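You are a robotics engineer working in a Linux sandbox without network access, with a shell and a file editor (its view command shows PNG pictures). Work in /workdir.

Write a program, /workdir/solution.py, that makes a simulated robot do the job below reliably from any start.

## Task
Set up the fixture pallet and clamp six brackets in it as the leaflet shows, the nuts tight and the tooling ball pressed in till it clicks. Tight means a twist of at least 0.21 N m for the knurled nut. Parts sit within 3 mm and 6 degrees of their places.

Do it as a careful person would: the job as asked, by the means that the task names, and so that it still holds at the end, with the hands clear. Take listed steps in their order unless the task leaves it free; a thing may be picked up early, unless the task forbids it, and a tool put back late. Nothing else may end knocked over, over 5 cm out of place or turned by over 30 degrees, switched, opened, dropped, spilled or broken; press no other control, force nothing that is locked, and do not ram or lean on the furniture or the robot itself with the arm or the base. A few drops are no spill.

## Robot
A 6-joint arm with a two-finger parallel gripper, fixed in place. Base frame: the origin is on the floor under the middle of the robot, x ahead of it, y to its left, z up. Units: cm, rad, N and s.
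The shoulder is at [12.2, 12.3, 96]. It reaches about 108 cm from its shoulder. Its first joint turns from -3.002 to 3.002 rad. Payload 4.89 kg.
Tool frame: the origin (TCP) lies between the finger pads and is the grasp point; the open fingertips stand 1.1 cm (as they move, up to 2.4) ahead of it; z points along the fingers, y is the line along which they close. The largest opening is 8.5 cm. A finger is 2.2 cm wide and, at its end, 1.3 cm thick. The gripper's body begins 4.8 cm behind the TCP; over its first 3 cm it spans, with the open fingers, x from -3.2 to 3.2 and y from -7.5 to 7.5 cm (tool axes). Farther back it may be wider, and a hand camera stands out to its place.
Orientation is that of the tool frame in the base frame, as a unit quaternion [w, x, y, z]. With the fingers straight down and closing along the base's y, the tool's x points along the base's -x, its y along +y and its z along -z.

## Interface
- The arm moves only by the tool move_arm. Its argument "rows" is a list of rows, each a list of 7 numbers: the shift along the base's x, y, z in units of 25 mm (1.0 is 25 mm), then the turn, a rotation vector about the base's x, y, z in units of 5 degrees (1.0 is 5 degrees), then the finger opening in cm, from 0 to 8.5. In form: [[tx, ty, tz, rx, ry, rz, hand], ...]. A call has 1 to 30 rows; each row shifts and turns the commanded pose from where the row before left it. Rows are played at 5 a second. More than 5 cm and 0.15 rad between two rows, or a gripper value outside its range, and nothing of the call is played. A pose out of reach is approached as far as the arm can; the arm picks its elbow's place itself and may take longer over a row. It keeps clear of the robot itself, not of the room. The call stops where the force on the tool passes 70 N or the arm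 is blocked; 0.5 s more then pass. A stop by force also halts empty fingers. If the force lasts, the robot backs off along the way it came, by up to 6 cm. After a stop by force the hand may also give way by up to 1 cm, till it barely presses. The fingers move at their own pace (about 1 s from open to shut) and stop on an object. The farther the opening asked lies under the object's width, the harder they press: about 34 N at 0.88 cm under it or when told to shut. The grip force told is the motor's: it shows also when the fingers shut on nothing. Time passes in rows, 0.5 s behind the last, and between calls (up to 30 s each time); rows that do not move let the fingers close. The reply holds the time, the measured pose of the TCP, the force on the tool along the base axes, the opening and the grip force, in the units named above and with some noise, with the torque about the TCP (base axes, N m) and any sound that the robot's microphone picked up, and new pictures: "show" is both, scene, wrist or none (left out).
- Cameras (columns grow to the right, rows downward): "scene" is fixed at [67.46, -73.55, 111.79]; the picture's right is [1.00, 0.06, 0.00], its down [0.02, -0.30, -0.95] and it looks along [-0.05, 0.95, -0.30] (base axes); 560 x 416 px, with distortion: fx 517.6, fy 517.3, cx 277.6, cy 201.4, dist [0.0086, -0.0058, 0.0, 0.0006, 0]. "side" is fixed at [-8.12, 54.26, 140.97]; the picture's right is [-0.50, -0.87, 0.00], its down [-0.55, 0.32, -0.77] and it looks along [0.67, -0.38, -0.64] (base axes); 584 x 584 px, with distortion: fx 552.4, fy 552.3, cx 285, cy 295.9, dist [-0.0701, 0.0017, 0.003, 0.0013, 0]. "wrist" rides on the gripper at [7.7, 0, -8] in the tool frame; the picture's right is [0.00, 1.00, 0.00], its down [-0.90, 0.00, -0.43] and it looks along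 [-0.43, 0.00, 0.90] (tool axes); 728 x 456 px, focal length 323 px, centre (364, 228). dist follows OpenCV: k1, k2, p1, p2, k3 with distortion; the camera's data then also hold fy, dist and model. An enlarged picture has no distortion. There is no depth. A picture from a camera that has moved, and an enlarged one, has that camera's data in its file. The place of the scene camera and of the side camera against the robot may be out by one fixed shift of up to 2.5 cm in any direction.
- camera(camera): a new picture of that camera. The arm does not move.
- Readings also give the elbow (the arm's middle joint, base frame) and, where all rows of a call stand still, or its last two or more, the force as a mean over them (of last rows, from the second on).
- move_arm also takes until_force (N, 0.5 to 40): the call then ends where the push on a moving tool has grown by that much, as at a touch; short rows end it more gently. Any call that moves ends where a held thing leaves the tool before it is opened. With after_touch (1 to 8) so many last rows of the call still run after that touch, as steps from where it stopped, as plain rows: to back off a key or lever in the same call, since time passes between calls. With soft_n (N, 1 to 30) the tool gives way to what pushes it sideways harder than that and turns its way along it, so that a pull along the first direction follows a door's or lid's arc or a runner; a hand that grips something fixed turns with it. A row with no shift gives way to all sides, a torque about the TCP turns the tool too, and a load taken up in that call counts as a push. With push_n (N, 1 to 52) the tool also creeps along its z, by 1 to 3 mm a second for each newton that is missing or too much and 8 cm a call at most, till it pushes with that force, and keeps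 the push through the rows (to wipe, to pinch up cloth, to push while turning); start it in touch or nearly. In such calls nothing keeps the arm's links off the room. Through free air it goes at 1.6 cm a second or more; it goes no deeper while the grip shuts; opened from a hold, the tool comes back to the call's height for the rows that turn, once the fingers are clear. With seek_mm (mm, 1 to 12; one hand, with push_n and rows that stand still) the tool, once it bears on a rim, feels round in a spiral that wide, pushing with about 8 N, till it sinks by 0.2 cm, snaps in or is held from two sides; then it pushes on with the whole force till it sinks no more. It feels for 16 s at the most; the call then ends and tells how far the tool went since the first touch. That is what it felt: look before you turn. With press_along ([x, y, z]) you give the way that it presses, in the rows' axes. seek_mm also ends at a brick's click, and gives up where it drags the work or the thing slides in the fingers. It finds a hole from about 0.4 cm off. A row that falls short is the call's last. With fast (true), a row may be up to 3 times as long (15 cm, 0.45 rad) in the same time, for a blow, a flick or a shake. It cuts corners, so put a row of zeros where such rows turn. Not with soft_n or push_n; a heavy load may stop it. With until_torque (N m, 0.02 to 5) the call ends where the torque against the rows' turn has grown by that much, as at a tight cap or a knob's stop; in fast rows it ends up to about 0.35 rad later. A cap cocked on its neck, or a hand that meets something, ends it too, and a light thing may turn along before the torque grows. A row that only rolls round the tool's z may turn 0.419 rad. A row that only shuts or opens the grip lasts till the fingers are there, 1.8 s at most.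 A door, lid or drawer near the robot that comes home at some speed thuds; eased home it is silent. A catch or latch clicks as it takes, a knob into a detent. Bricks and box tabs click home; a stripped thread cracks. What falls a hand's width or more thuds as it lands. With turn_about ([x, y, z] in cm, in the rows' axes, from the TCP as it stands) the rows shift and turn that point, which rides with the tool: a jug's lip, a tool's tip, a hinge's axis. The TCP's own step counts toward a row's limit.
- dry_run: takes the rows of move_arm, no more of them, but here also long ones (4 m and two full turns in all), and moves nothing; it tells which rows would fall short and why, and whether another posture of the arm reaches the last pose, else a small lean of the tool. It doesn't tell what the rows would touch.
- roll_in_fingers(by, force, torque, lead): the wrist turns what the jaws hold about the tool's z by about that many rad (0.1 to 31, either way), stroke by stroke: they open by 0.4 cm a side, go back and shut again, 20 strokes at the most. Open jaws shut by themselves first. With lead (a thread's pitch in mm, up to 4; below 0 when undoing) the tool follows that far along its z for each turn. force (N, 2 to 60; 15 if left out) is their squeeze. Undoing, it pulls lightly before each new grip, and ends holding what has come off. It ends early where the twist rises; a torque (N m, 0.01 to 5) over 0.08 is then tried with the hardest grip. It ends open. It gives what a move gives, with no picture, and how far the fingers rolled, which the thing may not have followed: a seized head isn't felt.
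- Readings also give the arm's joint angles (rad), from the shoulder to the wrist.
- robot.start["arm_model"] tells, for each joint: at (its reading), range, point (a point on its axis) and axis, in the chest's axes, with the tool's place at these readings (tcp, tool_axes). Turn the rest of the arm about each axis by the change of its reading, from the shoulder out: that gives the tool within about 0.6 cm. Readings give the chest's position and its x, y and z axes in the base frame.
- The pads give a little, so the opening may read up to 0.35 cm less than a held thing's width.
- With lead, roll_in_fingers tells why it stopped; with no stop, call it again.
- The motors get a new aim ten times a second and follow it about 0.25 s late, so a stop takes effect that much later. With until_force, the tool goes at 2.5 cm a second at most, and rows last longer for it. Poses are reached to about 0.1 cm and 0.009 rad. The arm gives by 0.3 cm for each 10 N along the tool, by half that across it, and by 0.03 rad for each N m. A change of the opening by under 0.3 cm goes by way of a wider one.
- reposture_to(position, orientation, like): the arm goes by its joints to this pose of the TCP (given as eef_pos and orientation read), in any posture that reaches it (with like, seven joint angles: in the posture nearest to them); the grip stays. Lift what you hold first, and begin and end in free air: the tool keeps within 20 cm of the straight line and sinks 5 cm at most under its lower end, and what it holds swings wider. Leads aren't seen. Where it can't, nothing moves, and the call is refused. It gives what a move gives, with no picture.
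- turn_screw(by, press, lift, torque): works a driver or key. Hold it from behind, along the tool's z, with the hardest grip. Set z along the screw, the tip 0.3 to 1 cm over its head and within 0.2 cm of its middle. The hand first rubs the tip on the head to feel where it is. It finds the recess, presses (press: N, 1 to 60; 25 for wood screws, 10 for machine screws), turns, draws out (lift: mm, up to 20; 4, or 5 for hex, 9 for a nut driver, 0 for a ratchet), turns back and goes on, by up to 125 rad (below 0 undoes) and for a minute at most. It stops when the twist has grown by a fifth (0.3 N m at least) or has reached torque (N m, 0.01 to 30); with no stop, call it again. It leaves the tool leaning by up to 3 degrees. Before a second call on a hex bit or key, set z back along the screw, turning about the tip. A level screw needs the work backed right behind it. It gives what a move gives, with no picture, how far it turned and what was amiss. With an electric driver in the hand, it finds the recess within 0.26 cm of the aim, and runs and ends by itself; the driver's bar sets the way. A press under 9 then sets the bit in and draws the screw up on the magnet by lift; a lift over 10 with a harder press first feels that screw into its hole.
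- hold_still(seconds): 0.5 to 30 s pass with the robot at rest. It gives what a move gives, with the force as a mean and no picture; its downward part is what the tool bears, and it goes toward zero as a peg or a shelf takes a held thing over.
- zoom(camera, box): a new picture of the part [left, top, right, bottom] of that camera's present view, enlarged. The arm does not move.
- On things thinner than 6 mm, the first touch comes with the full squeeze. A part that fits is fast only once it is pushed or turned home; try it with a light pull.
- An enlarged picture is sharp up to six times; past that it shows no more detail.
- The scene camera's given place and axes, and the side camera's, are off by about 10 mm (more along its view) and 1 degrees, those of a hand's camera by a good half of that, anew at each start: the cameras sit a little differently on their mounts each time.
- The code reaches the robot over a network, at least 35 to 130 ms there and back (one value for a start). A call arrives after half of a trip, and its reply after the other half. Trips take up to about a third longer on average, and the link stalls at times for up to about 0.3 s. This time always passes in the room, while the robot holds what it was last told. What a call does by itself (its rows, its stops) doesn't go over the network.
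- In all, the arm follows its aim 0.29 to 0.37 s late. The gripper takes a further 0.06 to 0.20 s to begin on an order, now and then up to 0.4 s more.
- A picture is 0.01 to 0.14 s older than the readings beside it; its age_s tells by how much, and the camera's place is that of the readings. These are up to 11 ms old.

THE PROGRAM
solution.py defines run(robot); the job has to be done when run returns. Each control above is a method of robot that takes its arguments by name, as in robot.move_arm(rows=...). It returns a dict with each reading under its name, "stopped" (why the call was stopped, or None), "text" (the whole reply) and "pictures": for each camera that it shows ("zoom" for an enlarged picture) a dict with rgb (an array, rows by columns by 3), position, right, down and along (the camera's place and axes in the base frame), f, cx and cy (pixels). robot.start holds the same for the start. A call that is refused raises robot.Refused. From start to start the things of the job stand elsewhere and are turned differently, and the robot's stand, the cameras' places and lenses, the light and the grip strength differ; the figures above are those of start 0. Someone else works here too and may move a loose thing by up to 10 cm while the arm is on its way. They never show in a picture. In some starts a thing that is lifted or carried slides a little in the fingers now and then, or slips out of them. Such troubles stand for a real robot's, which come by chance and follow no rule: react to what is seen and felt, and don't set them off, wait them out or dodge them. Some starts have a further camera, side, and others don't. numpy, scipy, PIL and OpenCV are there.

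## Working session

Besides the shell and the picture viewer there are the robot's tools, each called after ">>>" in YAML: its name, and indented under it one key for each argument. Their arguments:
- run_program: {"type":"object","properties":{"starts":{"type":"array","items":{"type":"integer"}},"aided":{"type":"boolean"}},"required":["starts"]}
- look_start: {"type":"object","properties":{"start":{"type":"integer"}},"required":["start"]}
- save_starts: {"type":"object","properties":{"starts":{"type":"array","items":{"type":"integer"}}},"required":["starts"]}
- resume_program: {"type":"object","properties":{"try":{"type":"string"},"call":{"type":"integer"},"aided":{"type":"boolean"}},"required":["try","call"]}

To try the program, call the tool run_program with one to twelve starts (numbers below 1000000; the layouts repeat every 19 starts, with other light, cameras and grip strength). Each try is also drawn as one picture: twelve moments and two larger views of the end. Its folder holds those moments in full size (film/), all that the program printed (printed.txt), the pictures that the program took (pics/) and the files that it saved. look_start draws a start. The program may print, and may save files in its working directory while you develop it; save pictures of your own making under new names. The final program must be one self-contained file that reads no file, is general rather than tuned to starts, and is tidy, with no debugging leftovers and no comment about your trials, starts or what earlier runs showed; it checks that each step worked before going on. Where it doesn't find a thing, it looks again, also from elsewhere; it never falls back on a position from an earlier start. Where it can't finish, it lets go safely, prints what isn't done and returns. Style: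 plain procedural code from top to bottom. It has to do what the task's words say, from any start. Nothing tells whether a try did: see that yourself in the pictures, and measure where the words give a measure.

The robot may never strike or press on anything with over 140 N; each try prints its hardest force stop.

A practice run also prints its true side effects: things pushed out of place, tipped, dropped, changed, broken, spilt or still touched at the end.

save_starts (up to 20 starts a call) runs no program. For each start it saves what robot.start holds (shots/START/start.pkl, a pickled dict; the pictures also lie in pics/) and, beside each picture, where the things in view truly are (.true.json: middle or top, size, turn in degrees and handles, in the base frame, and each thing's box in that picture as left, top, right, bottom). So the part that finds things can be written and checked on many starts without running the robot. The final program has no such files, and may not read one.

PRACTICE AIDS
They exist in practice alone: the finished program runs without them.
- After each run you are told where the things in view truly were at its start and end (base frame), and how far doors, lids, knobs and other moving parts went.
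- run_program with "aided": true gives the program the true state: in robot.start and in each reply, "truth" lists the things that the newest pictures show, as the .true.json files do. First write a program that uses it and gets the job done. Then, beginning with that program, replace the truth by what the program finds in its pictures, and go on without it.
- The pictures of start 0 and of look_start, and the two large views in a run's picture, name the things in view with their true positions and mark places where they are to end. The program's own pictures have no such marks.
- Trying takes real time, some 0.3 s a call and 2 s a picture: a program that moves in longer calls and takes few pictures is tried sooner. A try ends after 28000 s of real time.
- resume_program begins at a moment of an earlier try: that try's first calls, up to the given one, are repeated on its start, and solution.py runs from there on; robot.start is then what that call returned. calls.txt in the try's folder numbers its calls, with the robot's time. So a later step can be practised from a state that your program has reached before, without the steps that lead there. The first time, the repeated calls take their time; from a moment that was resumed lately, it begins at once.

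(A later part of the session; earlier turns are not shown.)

```bash
cd /workdir && cat src/h_place*
```

```text
# ---------------------------------------------------------------- fitting a part

# Heights in the pallet's frame: of a seated part's underside, of the first thing that it meets on its way down,
# and of what the fingertips would meet.
SEAT = {"nest": 0.0, "bracket": 0.8, "strap": 3.8, "washer": 5.0, "nut": 5.6, "ball": 0.3}
ENTRY = {"nest": STUD_TOP, "bracket": 1.2, "strap": STUD_TOP, "washer": STUD_TOP, "nut": STUD_TOP, "ball": BUSH[2]}
TIP_FLOOR = {"nest": 0.0, "bracket": 1.2, "strap": 3.0, "washer": 5.0, "nut": 5.0, "ball": BUSH[2]}
NUT_PITCH_MM, NUT_TWIST = 1.25, 0.33


def targets(cell):
    """Every part and its place, in the leaflet's order."""
    places = [("nest", x, 0, 0) for x in STUDS]
    places += [("bracket", x + side, 0, 0) for x in STUDS for side in (-2.4, 2.4)]
    places += [("strap", x, 0, 0) for x in STUDS]
    places += [(kind, x, 0, np.pi / 2) for kind in ("washer", "nut") for x in STUDS]
    places += [("ball", *BUSH[:2], np.pi / 2)]
    return [(kind, cell["pallet"] @ flat_pose(x, y, SEAT[kind], yaw)) for kind, x, y, yaw in places]


def height_left(cell, place):
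    """How far the held part is above its seat."""
    return (cell["tool"] @ cell["grasp"]["held"])[2, 3] - place[2, 3]


def lower(cell, place, height, force):
    """Lower the held part towards a height above its seat, until it presses with the force."""
    goal = raised(place, height) @ inverse(cell["grasp"]["held"])
    return move(cell, [raised(cell["aim"], goal[2, 3] - cell["aim"][2, 3])], stride=0.3, until_force=force)


def line_up(cell, pose):
    """Bring the held part to a pose, as exactly as the arm can."""
    goal = pose @ inverse(cell["grasp"]["held"])
    move(cell, [goal], stride=0.8, rest=1, until_force=10)
    settle(cell, goal)


def insert(cell, place):
    """Put the held part in its place; False if it will not go there or has left the fingers."""
    grasp = cell["grasp"]
    kind, entry = grasp["kind"], ENTRY[grasp["kind"]] - SEAT[grasp["kind"]]
    if travel(cell, raised(place, entry + 2.2) @ inverse(grasp["held"])):
        return False
    for attempt in range(5):
        if not measure_held(cell):
            return False
        aside = flat_pose(0.09 * np.cos(2.2 * attempt), 0.09 * np.sin(2.2 * attempt), 0) if attempt > 1 else np.eye(4)
        line_up(cell, raised(place @ aside, entry + 0.4))
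        tips = (cell["tool"][2, 3] - finger_reach(grasp["width"])) - height_left(cell, place) - cell["pallet"][2, 3]
        stop_at = max(-0.3, TIP_FLOOR[kind] + 0.05 - tips)
        enough = {"nut": entry + 0.1, "ball": entry - 0.5}.get(kind, max(stop_at, 0) + 0.15)
        if kind == "nest" and (not lower(cell, place, entry - 1.0, 8) or height_left(cell, place) < entry - 0.5):
            lower(cell, place, 1.1, 25)
            if not measure_held(cell):
                return False
            if abs(difference(cell["tool"] @ grasp["held"], place)[5]) > 0.012:
                line_up(cell, raised(place, 1.1))
        lower(cell, place, stop_at, 8)
        if (height_left(cell, place) > enough and not measure_held(cell)) or height_left(cell, place) > entry + 0.6:
            return False
        if enough < height_left(cell, place) < entry - 0.5:
            lower(cell, place, stop_at, 18)
        if height_left(cell, place) < enough + 0.35 * (kind == "nest"):
            return holding(cell)
        move(cell, [raised(cell["aim"], max(0.5, entry + 1.0 - height_left(cell, place)))], stride=0.8, rest=1)
    return False


def tighten(cell):
    """Run the held nut down in the fingers until it takes the twist; True if it did."""
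    for _ in range(5):
        reply = note(cell, cell["robot"].roll_in_fingers(by=31, force=15, torque=NUT_TWIST, lead=NUT_PITCH_MM))
        cell["aim"] = cell["tool"]
        if reply["stopped"]:
            return "rose to the torque" in reply["stopped"]
    return False


def press_home(cell):
    """Press the held ball into the bush until it clicks; True if that was heard."""
    for force in (15, 22, 30, 38):
        if "snap" not in cell["heard"]:
            move(cell, [raised(cell["aim"], -1.5)], stride=0.1, until_force=force)
    return "snap" in cell["heard"]


def measure_seat(cell, kind, target):
    """The pose of the part that is at a target under the hand; None if none is to be seen there."""
    model, fits = MODELS[kind], [(0.45, None)]
    view = close_view(cell, middle_of(kind, target), max(SIZE[kind]) / 2 + 0.8)
    add_screens(view, pieces_of([(other, pose) for other, pose in cell["placed"] if span(pose[:3, 3], target[:3, 3]) < 8]))
    play = 0.15 if kind == "bracket" else 0.05
    for height in (0, 0.4, 0.8):
        pose = raised(target, height)
        if kind not in ROUND and (height or kind == "strap"):
            pose = search([view], model, pose, 0.2, np.radians(np.arange(-90, 90, 2)), 0.08)[1]
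        pose = refine([view], model, pose, (play, play, 0.2, 1e-4 if kind in ROUND else 0.02), (0.3, 0.2, 0.1, 0.06))
        fits.append((likeness([view], kind, pose, 0.05), pose))
        if fits[-1][0] > 0.8:
            break
    pose = best_of(fits)[1]
    return with_ends_told(view, pose) if kind == "bracket" and pose is not None else pose


def seated(pose, target):
    return (np.abs(difference(pose, target)) < (0.2, 0.2, 0.27, 1, 1, 0.06)).all()


def note_seat(cell, kind, target):
    """Count the part at a target under the hand as placed if it sits well, else as loose; look round if it is gone."""
    pose = measure_seat(cell, kind, target)
    if pose is None:
        hunt(cell, kind, target[:3, 3])
    elif seated(pose, target):
        cell["placed"].append((kind, target))
    else:
        cell["loose"].append(new_part(kind, pose))


def fasten(cell, place, target):
    """Tighten the held nut or press the held ball home; take hold of it again if it is not both fast and down."""
    grasp = cell["grasp"]
    kind = grasp["kind"]
    for tries_left in (2, 1, 0):
        fast = tighten(cell) if kind == "nut" else press_home(cell)
        felt = raised(target, height_left(cell, place))
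        let_go(cell, grasp["width"] + 1.2)
        seen = measure_seat(cell, kind, target)
        if fast and seated(felt if seen is None else seen, target):
            cell["placed"].append((kind, target))
            return
        if seen is None or not tries_left:
            break
        if not close_on(cell, dict(grasp, tool=raised(place, seen[2, 3] - place[2, 3]) @ inverse(grasp["held"]))):
            break
    hunt(cell, kind, target[:3, 3])


def check_placed(cell, near=None):
    """Look again at the uppermost parts that lie loose on the pallet, or at those of them near a point."""
    for kind, target in list(cell["placed"]):
        covered = any(span(pose[:3, 3], target[:3, 3]) < 3 and pose[2, 3] > target[2, 3] + 0.3 for _, pose in cell["placed"])
        if not (covered or kind in ("nut", "ball") or (near is not None and span(near, target[:3, 3]) > 14)):
            travel(cell, viewpoint(cell, middle_of(kind, target), 20, 0), OPEN)
            cell["placed"] = [item for item in cell["placed"] if item[1] is not target]
            note_seat(cell, kind, target)


def fit_part(cell, part, target):
    """Take a part and fit it at the target, or stand it where it can be taken better; if it falls, look for it."""
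    kind, mishap = part["kind"], None
    if pick(cell, part, target):
        grasp, cell["heard"] = cell["grasp"], ""
        places = placings(cell, kind, target, grasp["held"]) if grasp["fit"] else []
        if not (places and insert(cell, places[0])):
            mishap = target[:3, 3] if places else None
            if holding(cell):
                set_down(cell, target)
        elif kind in ("nut", "ball"):
            fasten(cell, places[0], target)
        else:
            let_go(cell, grasp["width"] + 1.2)
            note_seat(cell, kind, target)
    if cell["grasp"]:
        mishap, cell["grasp"] = cell["tool"][:3, 3], None
    if mishap is not None:
        check_placed(cell, mishap)
        hunt(cell, kind, mishap)


# ---------------------------------------------------------------- the job

def assemble(cell):
    """Fill the empty places, kind by kind and from the far end, until all are filled or nothing comes of it any more."""
    places, most, setbacks, stage = targets(cell), 0, 0, "nest"
    survey(cell)
    while setbacks < 20:
        empty = [(kind, target) for kind, target in places if all(target is not pose for _, pose in cell["placed"])]
        if not empty:
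            return
        kind = empty[0][0]
        if kind != stage:
            stage = kind
            check_placed(cell)
            continue
        sources = [part["pose"][:3, 3] for part in cell["loose"] if part["kind"] == kind]
        target = max((pose for other, pose in empty if other == kind),
                     key=lambda pose: sum(span(source, pose[:3, 3]) for source in sources))
        part = easiest_part(cell, kind, target)
        if part:
            fit_part(cell, part, target)
        else:
            search_bench(cell, kind)
        setbacks = 0 if len(cell["placed"]) > most else setbacks + (1 if part else 3)
        most = max(most, len(cell["placed"]))


def run(robot):
    cell = open_cell(robot)
    try:
        for _ in range(3):
            pallet = find_pallet(cell)
            if pallet is not None and calibrate(cell, pallet):
                assemble(cell)
                move(cell, [raised(cell["aim"], 10)], rest=1)
                break
    except robot.Refused as refusal:
        print("The robot refused a call:", refusal)
        cell["aim"] = cell["tool"]
        if cell["grasp"]:
            move(cell, [raised(cell["aim"], -15)], stride=0.5, until_force=5)
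            let_go(cell, cell["grasp"]["opening"])
    left = [f"{count} x {kind}" for kind, count in still_needed(cell).items() if count and kind in SEAT]
    print("Not done: " + ", ".join(left) + " not fitted." if left else "All parts are fitted, tight and checked.")
```

```bash
cd /workdir && cat dev_log.py dev_fast.py dev_drop.py ed.py dev.py evs.sh ev.sh
```

```text
# ======== development logging (not part of the final program)
import gzip,pickle,builtins,time as _time,traceback
LOG=open('log.txt','w'); np.set_printoptions(precision=2,suppress=True,linewidth=170)
G={'n':0,'pic':0,'t':0,'view':None,'surveys':0,'t0':_time.time(),'truth':None,'quiet':0}
def log(*a): builtins.print('%4d'%G['n'],*a,file=LOG,flush=True)
def deg(d): return None if d is None else np.r_[d[:3],np.degrees(d[3:])]
class Count:
    def __init__(s,r): s.r=r; s.start=r.start; s.Refused=r.Refused
    def __getattr__(s,k):
        def f(**kw):
            G['n']+=1; r=getattr(s.r,k)(**kw)
            if r.get('truth'): G['truth']=r['truth']
            st=r.get('stopped'); h=[l for l in r['text'].split('\n') if l.startswith('heard')]
            if k=='roll_in_fingers': log('     ROLL',[l for l in r['text'].split('\n') if l.split(':')[0] in('eef_pos','fingers rolled','strokes','stopped','heard','wrist_force')])
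            elif (st and 'changed by as much' not in st) or h: log('     !!',k,st and st[:70],h,r.get('eef_pos'),r.get('finger_gap'),r.get('wrist_force'))
            return r
        return f
def slim(v): return {k:v[k] for k in ('f','pose','centre','tool','gains')}|{'png':cv2.imencode('.jpg',v['rgb'],[cv2.IMWRITE_JPEG_QUALITY,96,cv2.IMWRITE_JPEG_SAMPLING_FACTOR,cv2.IMWRITE_JPEG_SAMPLING_FACTOR_444])[1],'gap':v.get('gap')}|({'focus':v['focus']>0} if 'focus' in v else {})
def bare(cell): return {k:v for k,v in cell.items() if k not in('robot','reply','lens')}
def dump(o,f):
    with gzip.open(f,'wb',3) as h: pickle.dump(o,h)
def overlay(view,model,pose):
    im=np.ascontiguousarray(view['rgb'][...,::-1]).copy()
    if pose is not None:
        for p in seen_edges(view,model,pose)[1]: cv2.circle(im,tuple((p*16).astype(int)),14,(255,0,255),-1,cv2.LINE_AA,4)
    return im
def shot(model,pose,name,odd=False):
    cv2.imwrite('%s%04d_%s.jpg'%('d' if odd else 'z',G['n'],name),cv2.resize(overlay(G['view'],model,pose),None,fx=1 if odd else .6,fy=1 if odd else .6,interpolation=cv2.INTER_AREA),[1,85])
    if odd: dump((slim(G['view']),pose),'d%04d_%s.pkl'%(G['n'],name))
def wrapped(name):
    def deco(f):
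        old=globals()[name]; globals()[name]=lambda *a,**k: f(old,*a,**k)
    return deco
def inP(cell,pose):
    q=inverse(cell['pallet'])@pose; t=np.degrees(np.arccos(np.clip(q[2,2],-1,1)))
    return '[%.1f %.1f %.1f y%.0f%s]'%(*q[:3,3],np.degrees(yaw_of(q)),' t%.0f'%t if t>1 else '')
@wrapped('make_view')
def _(old,cell,*a,**k): v=old(cell,*a,**k); v['gap']=cell['gap']; G['view']=v; G['cell']=cell; return v
@wrapped('calibrate')
def _(old,cell,p): r=old(cell,p); log('calibrate',r,r and cell['pallet'][:3,3],r and np.degrees(yaw_of(cell['pallet']))); return r
@wrapped('find_parts')
def _(old,cell,views):
    G['surveys']+=1; dump(dict(cell=bare(cell),views=[slim(v) for v in views]),'survey%d.pkl'%G['surveys'])
    t=_time.time(); r=old(cell,views); log('SURVEY %.0fs'%(_time.time()-t))
    for k in COUNT:
        if lacking(cell,k): log('   ',k,' '.join('%.2f@%s'%(s,inP(cell,p)) for s,kk,p in r if kk==k))
    return r
@wrapped('survey')
def _(old,cell):
    r=old(cell); log('   lacking',[k for k in COUNT if lacking(cell,k)], 'NOTE' if any(lacking(cell,k) for k in COUNT) else ''); return r
@wrapped('fit_any_way_up')
def _(old,cell,views,kind,place,radius):
    t=_time.time(); r=old(cell,views,kind,place,radius)
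    dump(dict(cell=bare(cell),views=[slim(v) for v in views],kind=kind,place=place,radius=radius,result=r),'h%04d_%s.pkl'%(G['n'],kind))
    cv2.imwrite('h%04d_%s.jpg'%(G['n'],kind),np.hstack([overlay(v,MODELS[kind],r[1]) for v in views]),[1,80])
    log('   HUNT',kind,'r',radius,'%.2f'%r[0],inP(cell,r[1]),'%.0fs'%(_time.time()-t)); return r
@wrapped('close_on')
def _(old,cell,g):
    if g['cost']>.5: log('   grasp cost %.2f fit %d w %.1f open %.1f lean %.0f posture %s'%(g['cost'],g['fit'],g['width'],g['opening'],np.degrees(np.arcsin(-g['tool'][2,0])),np.array(posture(cell,g['tool']))))
    G['in_close']=g; r=old(cell,g); G['in_close']=None
    if not r: log('   NOTE close_on failed')
    return r
@wrapped('move')
def _(old,cell,*a,**k):
    gap=cell['gap']; f=cell['reply']['grip_force']; r=old(cell,*a,**k); g=G.get('in_close')
    if g and r: log('     NOTE descent stop',deg(difference(cell['tool'],g['tool'])),cell['reply']['wrist_force'],cell['reply']['wrist_torque'],'gap',cell['gap'])
    if g and a[1:]==(0,) and not -.4<cell['gap']-g['width']<.3: log('     NOTE closed to',cell['gap'])
    if f>8 and gap>.5 and cell['opening']==0 and abs(cell['gap']-gap)>.3: log('     gap change',gap,cell['gap'],'at',inP(cell,cell['tool']))
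    return r
@wrapped('look_closely')
def _(old,cell,kind,pose):
    r=old(cell,kind,pose); shot(MODELS[kind],pose if r is None else r,kind+'_look',r is None or not upright(r) or likeness([G['view']],kind,r,.05)<.7)
    log('   look',kind,'NOT THERE %s %.2f'%(inP(cell,pose),G['best']) if r is None else '%s %.2f moved %s'%(inP(cell,r),likeness([G['view']],kind,r,.05),deg(difference(r,pose))[[0,1,2,5]]), [round(agreement(G['view'],MODELS['bores'],r@flat_pose(0,0,0,t),.06),2) for t in (0,np.pi)] if kind=='bracket' and r is not None else '', 'NOTE flipped' if r is not None and r[2,2]*pose[2,2]<-.9 else ''); return r
@wrapped('best_of')
def _(old,a): r=old(a); G['best']=r[0]; return r
@wrapped('measure_held')
def _(old,cell):
    grasp=cell['grasp']; kind=grasp['kind']; h=grasp['held']; r=old(cell)
    if r:
        p=cell['tool']@grasp['held']; d=deg(difference(grasp['held'],h)); a=agreement(G['view'],MODELS[kind],p,.04); shot(MODELS[kind],p,kind+'_held',a<.6 or np.abs(d[:3]).max()>.25)
        log('   held %.2f'%a,d,'SLID' if np.abs(d[:3]).max()>.25 or np.abs(d[3:]).max()>5 else '','NOTE poor' if a<.5 else '')
    else: log('   held GONE gap',cell['gap'])
    return r
@wrapped('lower')
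def _(old,cell,target,height,force):
    grasp=cell['grasp']; a=deg(difference(cell['tool']@grasp['held'],target)); r=old(cell,target,height,force); log('   lower',force,bool(r),'from',a[:2],'to',deg(difference(cell['tool']@grasp['held'],target)),cell['reply']['wrist_force']); return r
@wrapped('measure_seat')
def _(old,cell,kind,target):
    r=old(cell,kind,target); p=target if r is None else r; shot(MODELS[kind],p,kind+'_seat',r is None or not seated(r,target)); log('   seat',kind,None if r is None else deg(difference(r,target)),'%.2f'%likeness([G['view']],kind,p,.05),'' if r is not None and (seated(r,target) or kind=='nut') else 'NOTE'); return r
@wrapped('choose_spot')
def _(old,cell,target):
    t=_time.time(); r=old(cell,target); log('   set_down at',inP(cell,r[1]),'lean %.0f'%np.degrees(np.arcsin(-(r[0]@inverse(cell['grasp']['held']))[2,0])),'%.0fs'%(_time.time()-t)); return r
for _n in ('pick','insert','tighten','press_home'):
    @wrapped(_n)
    def _(old,cell,*a,_n=_n):
        r=old(cell,*a)
        if not r: log('  ',_n,'-> False gap',cell['gap'])
        return r
@wrapped('fit_part')
def _(old,cell,part,target):
    log('==',part['kind'],inP(cell,part['pose']),'to',inP(cell,target),'sim %.0f real %.0f'%(cell['reply']['time_s'],_time.time()-G['t0'])); return old(cell,part,target)
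@wrapped('run')
def _(old,robot):
    try: old(Count(robot))
    except Exception: log(traceback.format_exc()); raise
    log('END real %.0f'%(_time.time()-G['t0']),{k:v for k,v in still_needed(G['cell']).items() if v})
def fasten(cell,place,target,_old=fasten):
    if cell['grasp']['kind']=='ball': return _old(cell,place,target)
    let_go(cell,4.2); cell['placed'].append(('nut',target))
# deliberately let parts go while they are lifted or carried, as a slip would
import os
_rng=np.random.default_rng(int.from_bytes(os.urandom(4),'little')); G['drops']={}; G['drop']=None
CHANCE={'nest':.08,'bracket':.12,'strap':.17,'washer':.17,'nut':.25,'ball':.7}
@wrapped('close_on')
def _(old,cell,g):
    r=old(cell,g); k=g['kind']; d=G['drops']; G['drop']=None
    if r and d.get(k,0)<1 and sum(d.values())<3+(k=='ball') and _rng.random()<CHANCE[k]:
        d[k]=1; G['drop']=[int(_rng.choice([4,5,7,8,9,10,11,12,13])),g['width']]
    return r
_getattr=Count.__getattr__
def _sab(s,k):
    f=_getattr(s,k)
    def g(**kw):
        if k=='move_arm' and G['drop'] and G['cell']['grasp']:
            left,w=G['drop']; rows=kw['rows']
            if left>=len(rows): G['drop'][0]-=len(rows)
            else:
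                G['drop']=None; rows=[r[:6]+[w+2 if i>=left else r[6]] for i,r in enumerate((rows+[[0.]*7]*3)[:left+3])][:30]
                f(**dict(kw,rows=rows)); r=dict(f(rows=[[0.]*6+[0.0]]*2,show='none')); r['stopped']='the held thing left the tool'
                log('   NOTE SABOTAGE drop at',inP(G['cell'],flat_pose(*r['eef_pos']))); return r
        return f(**kw)
    return g
Count.__getattr__=_sab
def sub(f,a,b):
    f='/workdir/src/'+f if '/' not in f else f
    s=open(f).read(); assert s.count(a)==1,(f,a,s.count(a)); open(f,'w').write(s.replace(a,b))
def between(f,a,b,new):
    f='/workdir/src/'+f if '/' not in f else f
    s=open(f).read(); i=s.index(a); j=s.index(b,i) if b else len(s); open(f,'w').write(s[:i]+new+s[j:])
import json,cv2,numpy as np,glob,os
for _f in sorted(glob.glob('/workdir/src/*.py')): exec(compile(open(_f).read(),_f,'exec'))
np.set_printoptions(precision=3,suppress=True,linewidth=170)
def rawview(f):
    f=f[:-4] if f.endswith('.png') else f
    c=json.load(open(f+'.json')); P=np.eye(4)
    P[:3,:3]=Rotation.from_matrix(np.array([c['right'],c['down'],c['along']]).T).as_matrix(); P[:3,3]=c['position']
    return dict(rgb=np.ascontiguousarray(cv2.imread(f+'.png')[...,::-1]),pose=P,f=c['f'],centre=np.array([c['cx'],c['cy']])-.5,screens=[],name=f,gains=None)
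def draw(view,model,pose,im=None,col=(255,0,255),scale=1):
    if im is None: im=cv2.resize(np.ascontiguousarray(view['rgb'][...,::-1]),None,fx=scale,fy=scale,interpolation=cv2.INTER_CUBIC)
    pts,pix,n=seen_edges(view,model,pose)
    for p in pix: cv2.circle(im,tuple((((p+.5)*scale-.5)*16).astype(int)),14,col,-1,cv2.LINE_AA,4)
    return im
def edge_report(model,scene,reach=0.15):
    """per fixed edge: shift that would fit best"""
    for k,(P,T) in enumerate(model['edges']):
        circle=np.linalg.norm(T.mean(0))<0.1; c=P.mean(0)
        def sc(v): return scene
        A=[];b=[];w=[]
        m=dict(model,edges=[(P,T)],rods=[],balls=[])
        for view,pose in scene:
            pts,pix,n=seen_edges(view,m,pose)
            if not len(pts): continue
            off,cl=match_edges(view,pix,n,max(2,reach*pixels_per_cm(view,pose)))
            ds=[np.tile(e,(len(pts),1)) for e in np.eye(3)]+([unit(pts-c)] if circle else [])
            A.append(np.stack([np.sum((project(view,apply(pose,pts+1e-3*d))-pix)*n,1)/1e-3 for d in ds],1)); b.append(off); w.append(cl)
        if not A: continue
        A=np.vstack(A);b=np.concatenate(b);w=np.concatenate(w); x=np.zeros(A.shape[1])
        for s in (6,3,2,1,1,.7):
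            ww=w/(1+((A@x-b)/s)**2)**2; x=np.linalg.solve(A.T@(A*ww[:,None])+np.eye(len(x))*5,A.T@(ww*b))
        print(k,'circle' if circle else 'line',c,('r %.3f'%np.linalg.norm(P[0]-c)) if circle else T[0],'->',c+x[:3],('r %.3f'%(np.linalg.norm(P[0]-c)+x[3])) if circle else '','n %d inl %.2f'%(len(b),ww.mean()))
def bundle(build,dims,scene_of,spread,reaches,dimspread=None,verbose=True,x0=None):
    """like fit_edges, with the model's dimensions free. dims: dict"""
    names=list(dims); d0=np.array([dims[k] for k in names],float); nd=len(names)
    sp=np.r_[[ (dimspread or {}).get(k,0.3) for k in names],spread]; x=np.zeros(len(sp))
    if x0 is not None: x[nd:]=x0
    B=lambda x: build(**dict(zip(names,d0+x[:nd])))
    def allp(m,view,pose):
        eye=apply(inverse(pose),view['pose'][:3,3]); e=outline(m,eye); return np.vstack([a[0] for a in e])
    for reach in reaches:
        m=B(x); M=[]
        for view,pose in scene_of(x[nd:]):
            pts,pix,n=seen_edges(view,m,pose); A=allp(m,view,pose)
            from scipy.spatial import cKDTree
            idx=cKDTree(A).query(pts)[1]
            rp=max(2,reach*pixels_per_cm(view,pose)); off,cl=match_edges(view,pix,n,rp)
            M.append((idx,pix+off[:,None]*n,n,cl,np.full(len(pts),rp),pts,len(A)))
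        def res(x,m=None):
            return np.concatenate([np.sum((project(view,apply(pose,k[5] if m is None else allp(m,view,pose)[k[0]]))-k[1])*k[2],1) for (view,pose),k in zip(scene_of(x[nd:]),M)])
        r=res(x); J=[]
        for j,e in enumerate(np.eye(len(x))):
            J.append((res(x+1e-6*e,B(x+1e-6*e) if j<nd else None)-r)/1e-6)
        J=np.stack(J,1); cl=np.concatenate([k[3] for k in M]); sc=.3*np.concatenate([k[4] for k in M]); ch=np.zeros(len(x))
        for wd in (2.5,1.5,1,1):
            w=cl/(1+((r+J@ch)/(wd*sc))**2)**2/(3*sc)**2
            H=J.T@(J*w[:,None])+np.diag(sp**-2.); ch=-np.linalg.solve(H,J.T@(w*r)+x/sp**2)
        x=x+ch
    sd=np.sqrt(np.diag(np.linalg.inv(H)))
    if verbose: print({k:'%.3f+-%.3f'%(v,s) for k,v,s in zip(names,d0+x[:nd],sd)},'median miss px %.2f'%np.median(np.abs(r[cl>.5])))
    return B(x),x[nd:]
import pickle,mont,gzip
def load(f):
    try: return pickle.load(gzip.open(f))
    except gzip.BadGzipFile: return pickle.load(open(f,'rb'))
def survey_data(i):
    d=glob.glob(f'/workdir/runs/00[678]_start{i}/survey.pkl')[0]; s=pickle.load(open(d,'rb'))
    T=json.load(open(f'/workdir/shots/{i}/pics/000_scene.true.json'))['things']
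    g=balance(s['views'][2]['rgb'])
    for v in s['views']: v['gains']=g; add_screens(v,[apply(v['tool'],c) for c in hand_pieces(8.5)])
    return s['cell'],s['views'],T
def bgr(v): return np.ascontiguousarray(v['rgb'][...,::-1])
def fat(v):
    v=dict(v); v['rgb']=cv2.imdecode(v['png'],1); add_screens(v,[apply(v['tool'],c) for c in hand_pieces(v['gap'])]); return v
def dshot(f):
    v,p=load(f); return fat(v),p
def deg(d): return np.r_[d[:3],np.degrees(d[3:])]
def load_survey(f):
    s=load(f); return s['cell'],[fat(v) for v in s['views']]
def topview(cell,views,z=0.0,k=3):
    x,y=np.meshgrid(np.arange(GRID_CORNER[0],60,GRID/k)-GRID*(k-1)/2/k,np.arange(GRID_CORNER[1],54,GRID/k)-GRID*(k-1)/2/k)
    P=apply(cell['pallet'],np.stack([x,y,np.full(x.shape,PALLET[4]+z)],-1)); best=np.full(x.shape,9e9); im=np.zeros(x.shape+(3,),np.uint8)
    for v in views:
        d=np.hypot(*np.moveaxis(P-v['pose'][:3,3],-1,0)[:2]); ok=mask_at(v,v['clear'],P)&(d<best)
        c=cv2.remap(bgr(v),project(v,P).astype(np.float32),None,cv2.INTER_LINEAR); im[ok]=c[ok]; best[ok]=d[ok]
    return im
def heat(h,k=3,shape=None):
    c=cv2.applyColorMap((np.sqrt(np.clip(h/16,0,1))*255).astype(np.uint8),cv2.COLORMAP_JET); c[h==0]=0
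    return cv2.resize(c,None,fx=k,fy=k,interpolation=cv2.INTER_NEAREST)
def new_cell(f):
    cell,views=load_survey(f)
    if 'chest' in cell:
        cell['arm']=dict(cell['arm'],shoulder=cell['arm']['axis']+cell['chest']); cell.update(loose=[],refuted=[],grasp=None,surveys=0)
    cell['area']=bench_area(cell,views); cell['others']=other_heights(cell,views); cell['open']=open_bench(cell); cell['found']=find_parts(cell,views); cell['loose']=[new_part(k,p) for s,k,p in cell['found'] if s>.55]
    cell["others"], cell["blue"] = other_heights(cell, views), blue_heights(cell, views)
    return cell,views
def inP(cell,pose): q=inverse(cell['pallet'])@pose; return np.r_[q[:3,3],np.degrees(yaw_of(q))].round(1)
#!/bin/bash
# evs.sh run start [max lines]: terse events
./ev.sh $1 200 | sed -n "/start$2 /,/####/p" | grep -v 'pick -> False\|insert -> False\|####\|close_on failed\|heard: thud' | sed 's/ <[a-z]*>//; s/NOTE //; s/descent stop \(\[[^]]*\]\).*/STOP \1/' | awk '{k=$2 $3; if(k==p && $2!="HUNT"){c++; next} if(c) print "   (+" c " more)"; c=0; p=k; print}' | cut -c1-${4:-90} | head -${3:-40}
#!/bin/bash
# events of a run: ev.sh 017
for d in runs/$1_start*; do echo "#### $d $(tail -1 $d/log.txt)"; awk '/== /{part=$3} /SLID|GONE|NOT THERE|!!|FAILED|None|-> False|gap change|Error|set_down|NOTE|HUNT|SURVEY/{ if($0 !~ /heard: snap/) {gsub(/  +/," "); print substr($0,1,'${2:-130}') " <" part ">"}}' $d/log.txt; done
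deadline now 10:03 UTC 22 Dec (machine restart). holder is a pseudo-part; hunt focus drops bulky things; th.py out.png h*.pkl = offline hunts
run 019 (sabotage: ~5 deliberate drops per start, mostly over the pallet): 0/12 finished; starts used now also 19,23,24,31,35,36,37
TODO after 019: A keep hand out of leaflet (false candidates -> 70/100 N stops); B ball likeness weak (.52 true, .5 false on washers); C finger lands on white plate corner; D bracket model needs bores for side fits;
 E turning over loops (19: no spot); F on-pallet drops (strap on brackets, washer in gaps); black/red sample decoys; route carries beside the pallet.  evs.sh RUN START = terse events
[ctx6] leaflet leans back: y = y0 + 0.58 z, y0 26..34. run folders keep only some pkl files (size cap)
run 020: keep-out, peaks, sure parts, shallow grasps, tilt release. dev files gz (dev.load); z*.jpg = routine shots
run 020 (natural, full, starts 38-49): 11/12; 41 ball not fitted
```

```bash
cd /workdir && ls runs | tail -15; cat t26.py; cat th.py; cat t25.py; ./evs.sh 020 44 80 200 | tail -70
```

```text
019_start35
019_start36
019_start37
020_start38
020_start39
020_start40
020_start41
020_start42
020_start43
020_start44
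020_start45
020_start46
020_start47
020_start48
020_start49
from dev import *
import sys
out=[]
for f in sys.argv[1:]:
    cell,views=load_survey(f)
    a=topview(cell,views,0,2)
    pts=bench_grid(cell,0.7); sh=colour_share(views,pts,['shiny','red','orange'])
    h=np.dstack([cell['fixtures']*120,sh*255*(known_heights(cell)==0),(cell['others']>0)*200]).astype(np.uint8); h=cv2.resize(h,None,fx=2,fy=2,interpolation=cv2.INTER_NEAREST)
    c=cv2.findContours(cv2.resize(cell['open'],None,fx=2,fy=2,interpolation=cv2.INTER_NEAREST),cv2.RETR_LIST,cv2.CHAIN_APPROX_SIMPLE)[0]
    for im in (a,h):
        cv2.drawContours(im,c,-1,(255,0,255),1)
    out.append(np.hstack([a[40:h.shape[0],:580],h[40:,:580]]))
cv2.imwrite('m.png',np.vstack(out))
# offline hunts: th.py out.png files...
import sys,time
from dev import *
from multiprocessing import Pool
cv2.setNumThreads(1)
def one(f):
    s=load(f); cell=s['cell']; views=[fat(v) for v in s['views']]
    for v in views: v.pop('focus',None)
    place=np.array(s['place'] if 'place' in s else s['places'][0],float)
    if s['radius']>5: place[2]=cell['bench']+3
    t=time.time(); sc,p=fit_any_way_up(cell,views,s['kind'],place,s['radius'])
    tl=lambda p:np.degrees(np.arccos(np.clip(p[2,2],-1,1)))
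    print(f[14:-4],'r',s['radius'],'old %.2f t%.0f'%(s['result'][0],tl(s['result'][1])),'new %.2f t%.0f'%(sc,tl(p)),inP(cell,p),'%.0fs'%(time.time()-t),flush=True)
    v=views[1]; im=draw(v,MODELS[s['kind']],p); c=project(v,middle_of(s['kind'],p)).clip((130,130),(598,326)).astype(int)
    if s['radius']>5: im=im[c[1]-130:c[1]+130,c[0]-130:c[0]+130]
    else: im=cv2.resize(im[:,136:592],(260,260),interpolation=cv2.INTER_AREA)
    im=im.copy(); cv2.putText(im,'%s %.2f'%(f[14:-4],sc),(2,14),0,.45,(0,0,0),1); return im
ims=Pool(2).map(one,sys.argv[2:],1)
while len(ims)%6: ims.append(ims[0]*0)
cv2.imwrite(sys.argv[1],np.vstack([np.hstack(ims[i:i+6]) for i in range(0,len(ims),6)]))
# offline planning of turn-overs: t25.py survey.pkl
from dev import *
import sys,time
from multiprocessing import Pool
cv2.setNumThreads(1)
def prep(f):
    cell,views=load_survey(f); cell.update({'failed grasps':[],'hunts':[],'loose':[],'placed':[]}); cell['area']=bench_area(cell,views)
    cell['others'],cell['blue']=other_heights(cell,views),blue_heights(cell,views); cell['open']=open_bench(cell)
    for s,k,p in find_parts(cell,views):
        if s>.5 and lacking(cell,k): cell['loose'].append(new_part(k,p))
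    cell['others']=other_heights(cell,views); cell['fixtures']=cv2.dilate(cell['others'],disc(3))>0; return cell
def case(a):
    f,kind,n,seed=a; cell=dict(CELLS[f]); rng=np.random.default_rng(seed); T=targets(cell); k=[t[0] for t in T].index(kind); cell['placed']=T[:k]; target=T[k][1]
    order=['nest','bracket','strap','washer','nut','ball','holder']
    mine=[p for p in cell['loose'] if p['kind']==kind]; o=(mine or cell['loose'])[rng.integers(len(mine) or 3)]
    cell['loose']=[p for p in cell['loose'] if order.index(p['kind'])>=order.index(kind) and p is not o]
    h=np.max([known_heights(cell),cell['others'],cell['blue'],9*(1-cv2.erode(cell['open'],disc(3)))],0)
    for _ in range(500):
        pose=resting_pose(kind,flat_pose(*(o['pose'][:3,3]+rng.normal(size=3)*4),rng.uniform(0,7)),SIDES[kind][n][0],cell['bench'])
        if grid_values(cell,h,apply(pose,POINTS[kind])).max()==0: break
    part=new_part(kind,pose); out='%s %s side%d %s:'%(f[14:16],kind,n,inP(cell,pose)[:2]); t=time.time()
    for _ in range(5):
        cell['loose']=cell['loose']+[part]; g=plan_grasp(cell,part,target,obstacle_maps(cell,part))
        if g is None: out+=' NONE'; break
        out+=' c%.1f l%.0f'%(g['cost'],np.degrees(np.arcsin(-g['tool'][2,0])))
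        if g['fit']: out+=' FIT'; break
        forget(cell,part); cell['grasp']=g; cell['tool']=raised(g['tool'],3); rel,rest=choose_spot(cell,target); cell['grasp']=None
        tl=rel@inverse(g['held']); out+='>%.0f k%.1f t%.0f |'%(np.degrees(np.arcsin(-tl[2,0])),clash(cell,obstacle_maps(cell),raised(tl,.6),(g['opening'],)),np.degrees(np.arccos(np.clip(rest[2,2],-1,1))))
        part=new_part(kind,rest,part['moves']+1)
    print(out,'%.0fs'%(time.time()-t),flush=True)
if __name__=='__main__':
    fs=['runs/018_start%d/survey1.pkl'%i for i in (20,22,26,30)]
    if not os.path.exists('tmp/cells.pkl'): pickle.dump(dict(zip(fs,Pool(2).map(prep,fs))),open('tmp/cells.pkl','wb'))
    CELLS=pickle.load(open('tmp/cells.pkl','rb'))
    for c in CELLS.values(): print([sum(p['kind']==k for p in c['loose']) for k in COUNT])
    cs=[(fs[i%4],k,n,i*7+n) for k,n,r in (('bracket',1,4),('strap',1,1),('strap',3,1),('nut',1,2),('ball',1,8)) for i in range(r)]
    Pool(2).map(case,cs,1)
 30 SURVEY 44s
 46 look nest NOT THERE [1.8 19.5 -2.2 y97] 0.00 
 56 HUNT nest r 12 0.76 [-5.7 25.1 -2.3 y-93] 50s
 66 HUNT nest r 2 0.88 [-5.8 25.1 -2.3 y87] 11s
 124 set_down at [-5.6 21.2 -2.2 y87] lean 20 1s
 148 held 0.96 [ 0.02 0.09 0.61 -0.2 0.36 -0.16] SLID 
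 242 !! move_arm stopped in row 10: the held thing left the tool; the commanded pose is [] [39.78, 55.16, 84.16] 0.01 [-0.1, 0.6, 0.1]
 242 gap change 5.76 0.01 at [-22.3 6.4 7.9 y-68 t180]
 252 HUNT bracket r 12 0.74 [-24.8 6.7 -1.9 y-43] 51s
 261 HUNT bracket r 2 1.01 [-24.8 6.8 -1.9 y-43] 22s
 319 held 0.85 [-0.01 -0. 0.35 0.96 -0.55 -0.48] SLID 
 553 set_down at [24.8 29.2 -2.2 y52] lean 10 1s
 594 gap change 1.61 1.27 at [37.2 10.2 4.6 y-139 t180]
 598 held 0.54 [-0.02 0.04 1.36 -0.26 -5.1 -0. ] SLID 
 601 held 0.73 [-0.09 0.02 0.35 -0.28 3.29 0.03] SLID 
 606 seat ball [-0. 0.01 0.43 0. 0. 0. ] 0.83 NOTE
   (+2 more)
 631 HUNT ball r 12 0.27 [4.7 5.9 3.2 y-15 t172] 11s
 640 HUNT ball r 2 0.50 [4.9 5.9 4.2 y135 t174] 7s
 651 !! move_arm None ['heard: pop'] [59.13, 36.9, 83.01] 1.55 [0.4, -0.1, -0.3]
 651 set_down at [4.8 6.3 4.3 y116 t174] lean 30 0s
 660 look ball NOT THERE [4.8 6.3 4.3 y116 t174] 0.33 
 670 HUNT ball r 12 0.20 [8.9 8.9 -1.3 y-76 t88] 12s
 688 SURVEY 3s
 691 look ball NOT THERE [32.6 7.6 -2.2 y45] 0.47 
   (+1 more)
 695 lacking ['ball'] NOTE
 705 HUNT ball r 12 0.24 [-29.1 32.8 -1.9 y175 t86] 10s
 715 HUNT ball r 2 0.29 [-30.7 33.9 -0.4 y90 t117] 5s
 725 HUNT ball r 12 0.10 [-30.7 47.6 -1.8 y86 t84] 9s
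 734 HUNT ball r 12 0.32 [-48.9 2.0 1.6 y-150 t164] 11s
 743 HUNT ball r 2 0.35 [-49.0 2.0 1.5 y-0 t172] 5s
 761 SURVEY 4s
 764 look ball NOT THERE [22.5 7.8 -2.2 y45] 0.47 
   (+1 more)
 768 lacking ['ball'] NOTE
 779 HUNT ball r 12 0.27 [-54.3 2.1 1.8 y-135 t164] 9s
 788 HUNT ball r 2 0.21 [-56.8 1.9 -1.5 y-21 t92] 5s
 798 HUNT ball r 12 0.05 [12.8 44.0 3.8 y-105 t165] 7s
 807 HUNT ball r 12 0.09 [1.1 -2.7 -0.8 y-90 t95] 9s
 825 SURVEY 5s
 828 look ball NOT THERE [32.3 7.6 -2.2 y45] 0.41 
   (+2 more)
 834 lacking ['ball'] NOTE
 844 HUNT ball r 12 0.26 [-36.6 -1.9 -1.7 y-3 t89] 14s
 853 HUNT ball r 2 0.05 [-36.0 -2.3 -1.4 y-106 t90] 4s
 863 HUNT ball r 12 0.21 [-22.3 15.8 -1.6 y0 t92] 10s
 872 HUNT ball r 2 0.07 [-20.9 19.8 -1.0 y89 t104] 3s
 882 HUNT ball r 12 0.37 [6.6 29.9 -1.4 y-8 t92] 8s
 892 HUNT ball r 2 0.60 [6.5 29.8 -1.5 y-60 t90] 4s
 903 set_down at [5.0 18.0 -1.4 y-7 t90] lean 10 6s
   (+1 more)
 934 look ball NOT THERE [0.8 18.0 -2.2 y-0] 0.54 
 944 HUNT ball r 12 0.59 [0.8 17.9 -2.2 y-150] 7s
 953 HUNT ball r 2 0.69 [0.7 17.9 -2.3 y136] 4s
```

```bash
cd /workdir && awk '$1>=585 && $1<=655' runs/020_start44/log.txt | cut -c1-220; tail -8 runs/020_start44/log.txt | cut -c1-220; grep -h -A1 "heard: snap" runs/020_start*/log.txt | cut -c1-200 | head -40
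```

```text
 587    look ball [37.3 10.4 -2.2 y45] 0.82 moved [ 0.01  0.04  0.   -0.  ]  
 594      gap change 1.61 1.27 at [37.2 10.2 4.6 y-139 t180]
 598    held 0.54 [-0.02  0.04  1.36 -0.26 -5.1  -0.  ] SLID 
 600    lower 8 True from [-0.03  0.03] to [ 0.   -0.01  0.96  0.06  0.05 -0.23] [1.2, -0.7, -1.8]
 601    held 0.73 [-0.09  0.02  0.35 -0.28  3.29  0.03] SLID 
 603      !! move_arm stopped in row 15: the force on the tool changed by as much as was ask ['heard: snap'] [59.04, 35.98, 81.4] 1.25 [-0.9, -1.4, 1.9]
 606    seat ball [-0.    0.01  0.43  0.    0.    0.  ] 0.83 NOTE
 613    seat ball [-0.01 -0.02  0.34  0.    0.    0.  ] 0.79 NOTE
 621    seat ball [-0.01 -0.01  0.35  0.    0.    0.  ] 0.84 NOTE
 631    HUNT ball r 12 0.27 [4.7 5.9 3.2 y-15 t172] 11s
 640    HUNT ball r 2 0.50 [4.9 5.9 4.2 y135 t174] 7s
 640 == ball [4.9 5.9 4.2 y135 t174] to [4.8 6.0 0.3 y90] sim 1525 real 2562
 644    look ball [4.8 6.3 4.2 y135 t174] 0.63 moved [ 0.17  0.36 -0.01  0.  ]  
 644    grasp cost 9.44 fit 0 w 1.6 open 2.3 lean 30 posture [16.43  2.49]
 651      !! move_arm None ['heard: pop'] [59.13, 36.9, 83.01] 1.55 [0.4, -0.1, -0.3]
 651    set_down at [4.8 6.3 4.3 y116 t174] lean 30 0s
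 654    held 0.52 [ 0.07  0.06  0.22  0.09 -1.96 -0.09]  
 953    pick -> False gap 8.54
 953 == ball [0.7 17.9 -2.2 y136] to [4.8 6.0 0.3 y90] sim 2179 real 3316
 956    look ball [0.7 17.9 -2.2 y136] 0.70 moved [-0.02 -0.04  0.    0.  ]  
 966    held 0.80 [-0.08  0.04  0.06  0.03  0.07 -0.03]  
 969    lower 8 True from [-0.01 -0.02] to [-0.02  0.02  0.33  0.27 -0.09 -0.05] [0.9, 0.5, -1.7]
 970      !! move_arm stopped in row 15: the force on the tool changed by as much as was ask ['heard: snap'] [58.72, 35.69, 80.24] 1.59 [0.4, 0.0, 0.4]
 973    seat ball [-0.01 -0.   -0.01  0.    0.    0.  ] 0.81 
 974 END real 3350 {'holder': 1}
 569      !! move_arm stopped in row 13: the force on the tool changed by as much as was ask ['heard: snap'] [62.29, 10.96, 80.22] 1.62 [0.8, 0.2, 0.2]
 572    seat ball [ 0.03 -0.04 -0.01  0.    0.    0.  ] 0.78 
--
 534      !! move_arm stopped in row 13: the force on the tool changed by as much as was ask ['heard: snap'] [65.83, 21.54, 80.39] 1.62 [0.2, -0.4, 1.2]
 537    seat ball [-0.01  0.01  0.05  0.    0.   -0.  ] 0.81 
--
 691      !! move_arm stopped in row 13: the force on the tool changed by as much as was ask ['heard: snap'] [65.9, 35.78, 80.33] 1.6 [0.6, -0.5, -0.4]
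 694    seat ball [-0.02  0.01  0.03  0.    0.    0.  ] 0.84 
--
 674      !! move_arm stopped in row 14: the force on the tool changed by as much as was ask ['heard: snap'] [65.8, 35.7, 80.21] 1.61 [0.8, -0.1, 0.9]
 677    seat ball [ 0.03 -0.04  0.01  0.    0.   -0.  ] 0.83 
--
 567      !! move_arm stopped in row 14: the force on the tool changed by as much as was ask ['heard: snap'] [62.33, 39.29, 80.47] 1.62 [0.1, -1.0, 1.6]
 570    seat ball [-0.02 -0.05  0.12  0.    0.   -0.  ] 0.82 
--
 603      !! move_arm stopped in row 15: the force on the tool changed by as much as was ask ['heard: snap'] [59.04, 35.98, 81.4] 1.25 [-0.9, -1.4, 1.9]
 606    seat ball [-0.    0.01  0.43  0.    0.    0.  ] 0.83 NOTE
--
 970      !! move_arm stopped in row 15: the force on the tool changed by as much as was ask ['heard: snap'] [58.72, 35.69, 80.24] 1.59 [0.4, 0.0, 0.4]
 973    seat ball [-0.01 -0.   -0.01  0.    0.    0.  ] 0.81 
--
 565      !! move_arm stopped in row 15: the force on the tool changed by as much as was ask ['heard: snap'] [58.82, 28.69, 80.21] 1.6 [-1.7, 0.3, 0.4]
 568    seat ball [ 0.02 -0.    0.08  0.    0.   -0.  ] 0.87 
--
 555      !! move_arm stopped in row 12: the force on the tool changed by as much as was ask ['heard: snap'] [55.23, 25.09, 80.28] 1.53 [-1.0, 0.0, 0.9]
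 558    seat ball [ 0.01 -0.   -0.    0.    0.   -0.  ] 0.82 
--
 541      !! move_arm stopped in row 14: the force on the tool changed by as much as was ask ['heard: snap'] [65.78, 28.6, 80.23] 1.57 [0.0, 0.0, 1.2]
 544    seat ball [-0.01 -0.02 -0.09  0.    0.   -0.  ] 0.84 
--
 530      !! move_arm stopped in row 12: the force on the tool changed by as much as was ask ['heard: snap'] [65.85, 21.61, 80.36] 1.58 [-3.4, 0.2, -0.3]
 533    seat ball [ 0.02  0.01  0.14  0.    0.   -0.  ] 0.86 
--
 580      !! move_arm stopped in row 13: the force on the tool changed by as much as was ask ['heard: snap'] [58.76, 21.56, 80.3] 1.59 [0.5, 0.2, 0.8]
 583    seat ball [ 0.01  0.    0.06  0.    0.   -0.  ] 0.81 
```

```bash
cd /workdir && ls runs/020_start44 | head -80 | tr '\n' ' '; sed -n 598,625p runs/020_start44/calls.txt | cut -c1-250
```

```text
calls.txt d0046_nest_look.jpg d0046_nest_look.pkl d0148_nest_held.jpg d0148_nest_held.pkl d0232_bracket_look.jpg d0232_bracket_look.pkl d0319_bracket_held.jpg d0319_bracket_held.pkl d0365_strap_look.jpg d0365_strap_look.pkl d0598_ball_held.jpg d0598_ball_held.pkl d0601_ball_held.jpg d0601_ball_held.pkl d0606_ball_seat.jpg d0606_ball_seat.pkl d0613_ball_seat.jpg d0613_ball_seat.pkl d0621_ball_seat.jpg d0621_ball_seat.pkl d0644_ball_look.jpg d0644_ball_look.pkl d0654_ball_held.jpg d0654_ball_held.pkl d0660_ball_look.jpg d0660_ball_look.pkl d0691_ball_look.jpg d0691_ball_look.pkl d0695_ball_look.jpg d0695_ball_look.pkl d0764_ball_look.jpg d0764_ball_look.pkl d0768_ball_look.jpg d0768_ball_look.pkl d0828_ball_look.jpg d0828_ball_look.pkl d0831_ball_look.jpg d0831_ball_look.pkl d0834_ball_look.jpg d0834_ball_look.pkl d0896_ball_look.jpg d0896_ball_look.pkl d0915_ball_look.jpg d0915_ball_look.pkl d0934_ball_look.jpg d0934_ball_look.pkl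 film film.png h0056_nest.jpg h0056_nest.pkl h0066_nest.jpg h0066_nest.pkl h0252_bracket.jpg h0252_bracket.pkl h0261_bracket.jpg h0261_bracket.pkl h0631_ball.jpg h0631_ball.pkl h0640_ball.jpg h0640_ball.pkl h0670_ball.jpg h0670_ball.pkl h0705_ball.jpg h0705_ball.pkl h0715_ball.jpg h0715_ball.pkl h0725_ball.jpg h0725_ball.pkl h0734_ball.jpg h0734_ball.pkl h0743_ball.jpg h0743_ball.pkl h0779_ball.jpg h0779_ball.pkl h0788_ball.jpg h0788_ball.pkl h0798_ball.jpg h0798_ball.pkl h0807_ball.jpg 598 1447.2 s zoom
599 1449.5 s move_arm
600 1451.0 s move_arm
601 1451.1 s zoom
602 1455.0 s move_arm
603 1459.0 s move_arm
604 1460.8 s move_arm
605 1462.5 s move_arm
606 1462.6 s zoom
607 1464.0 s move_arm
608 1466.3 s move_arm
609 1467.9 s move_arm
610 1469.6 s move_arm
611 1471.4 s move_arm
612 1473.2 s move_arm
613 1473.2 s zoom
614 1474.6 s move_arm
615 1477.0 s move_arm
616 1478.5 s move_arm
617 1479.7 s move_arm
618 1481.2 s move_arm
619 1482.8 s move_arm
620 1484.6 s move_arm
621 1484.6 s zoom
622 1486.7 s move_arm
623 1488.2 s move_arm
624 1489.2 s move_arm
625 1489.2 s zoom
```

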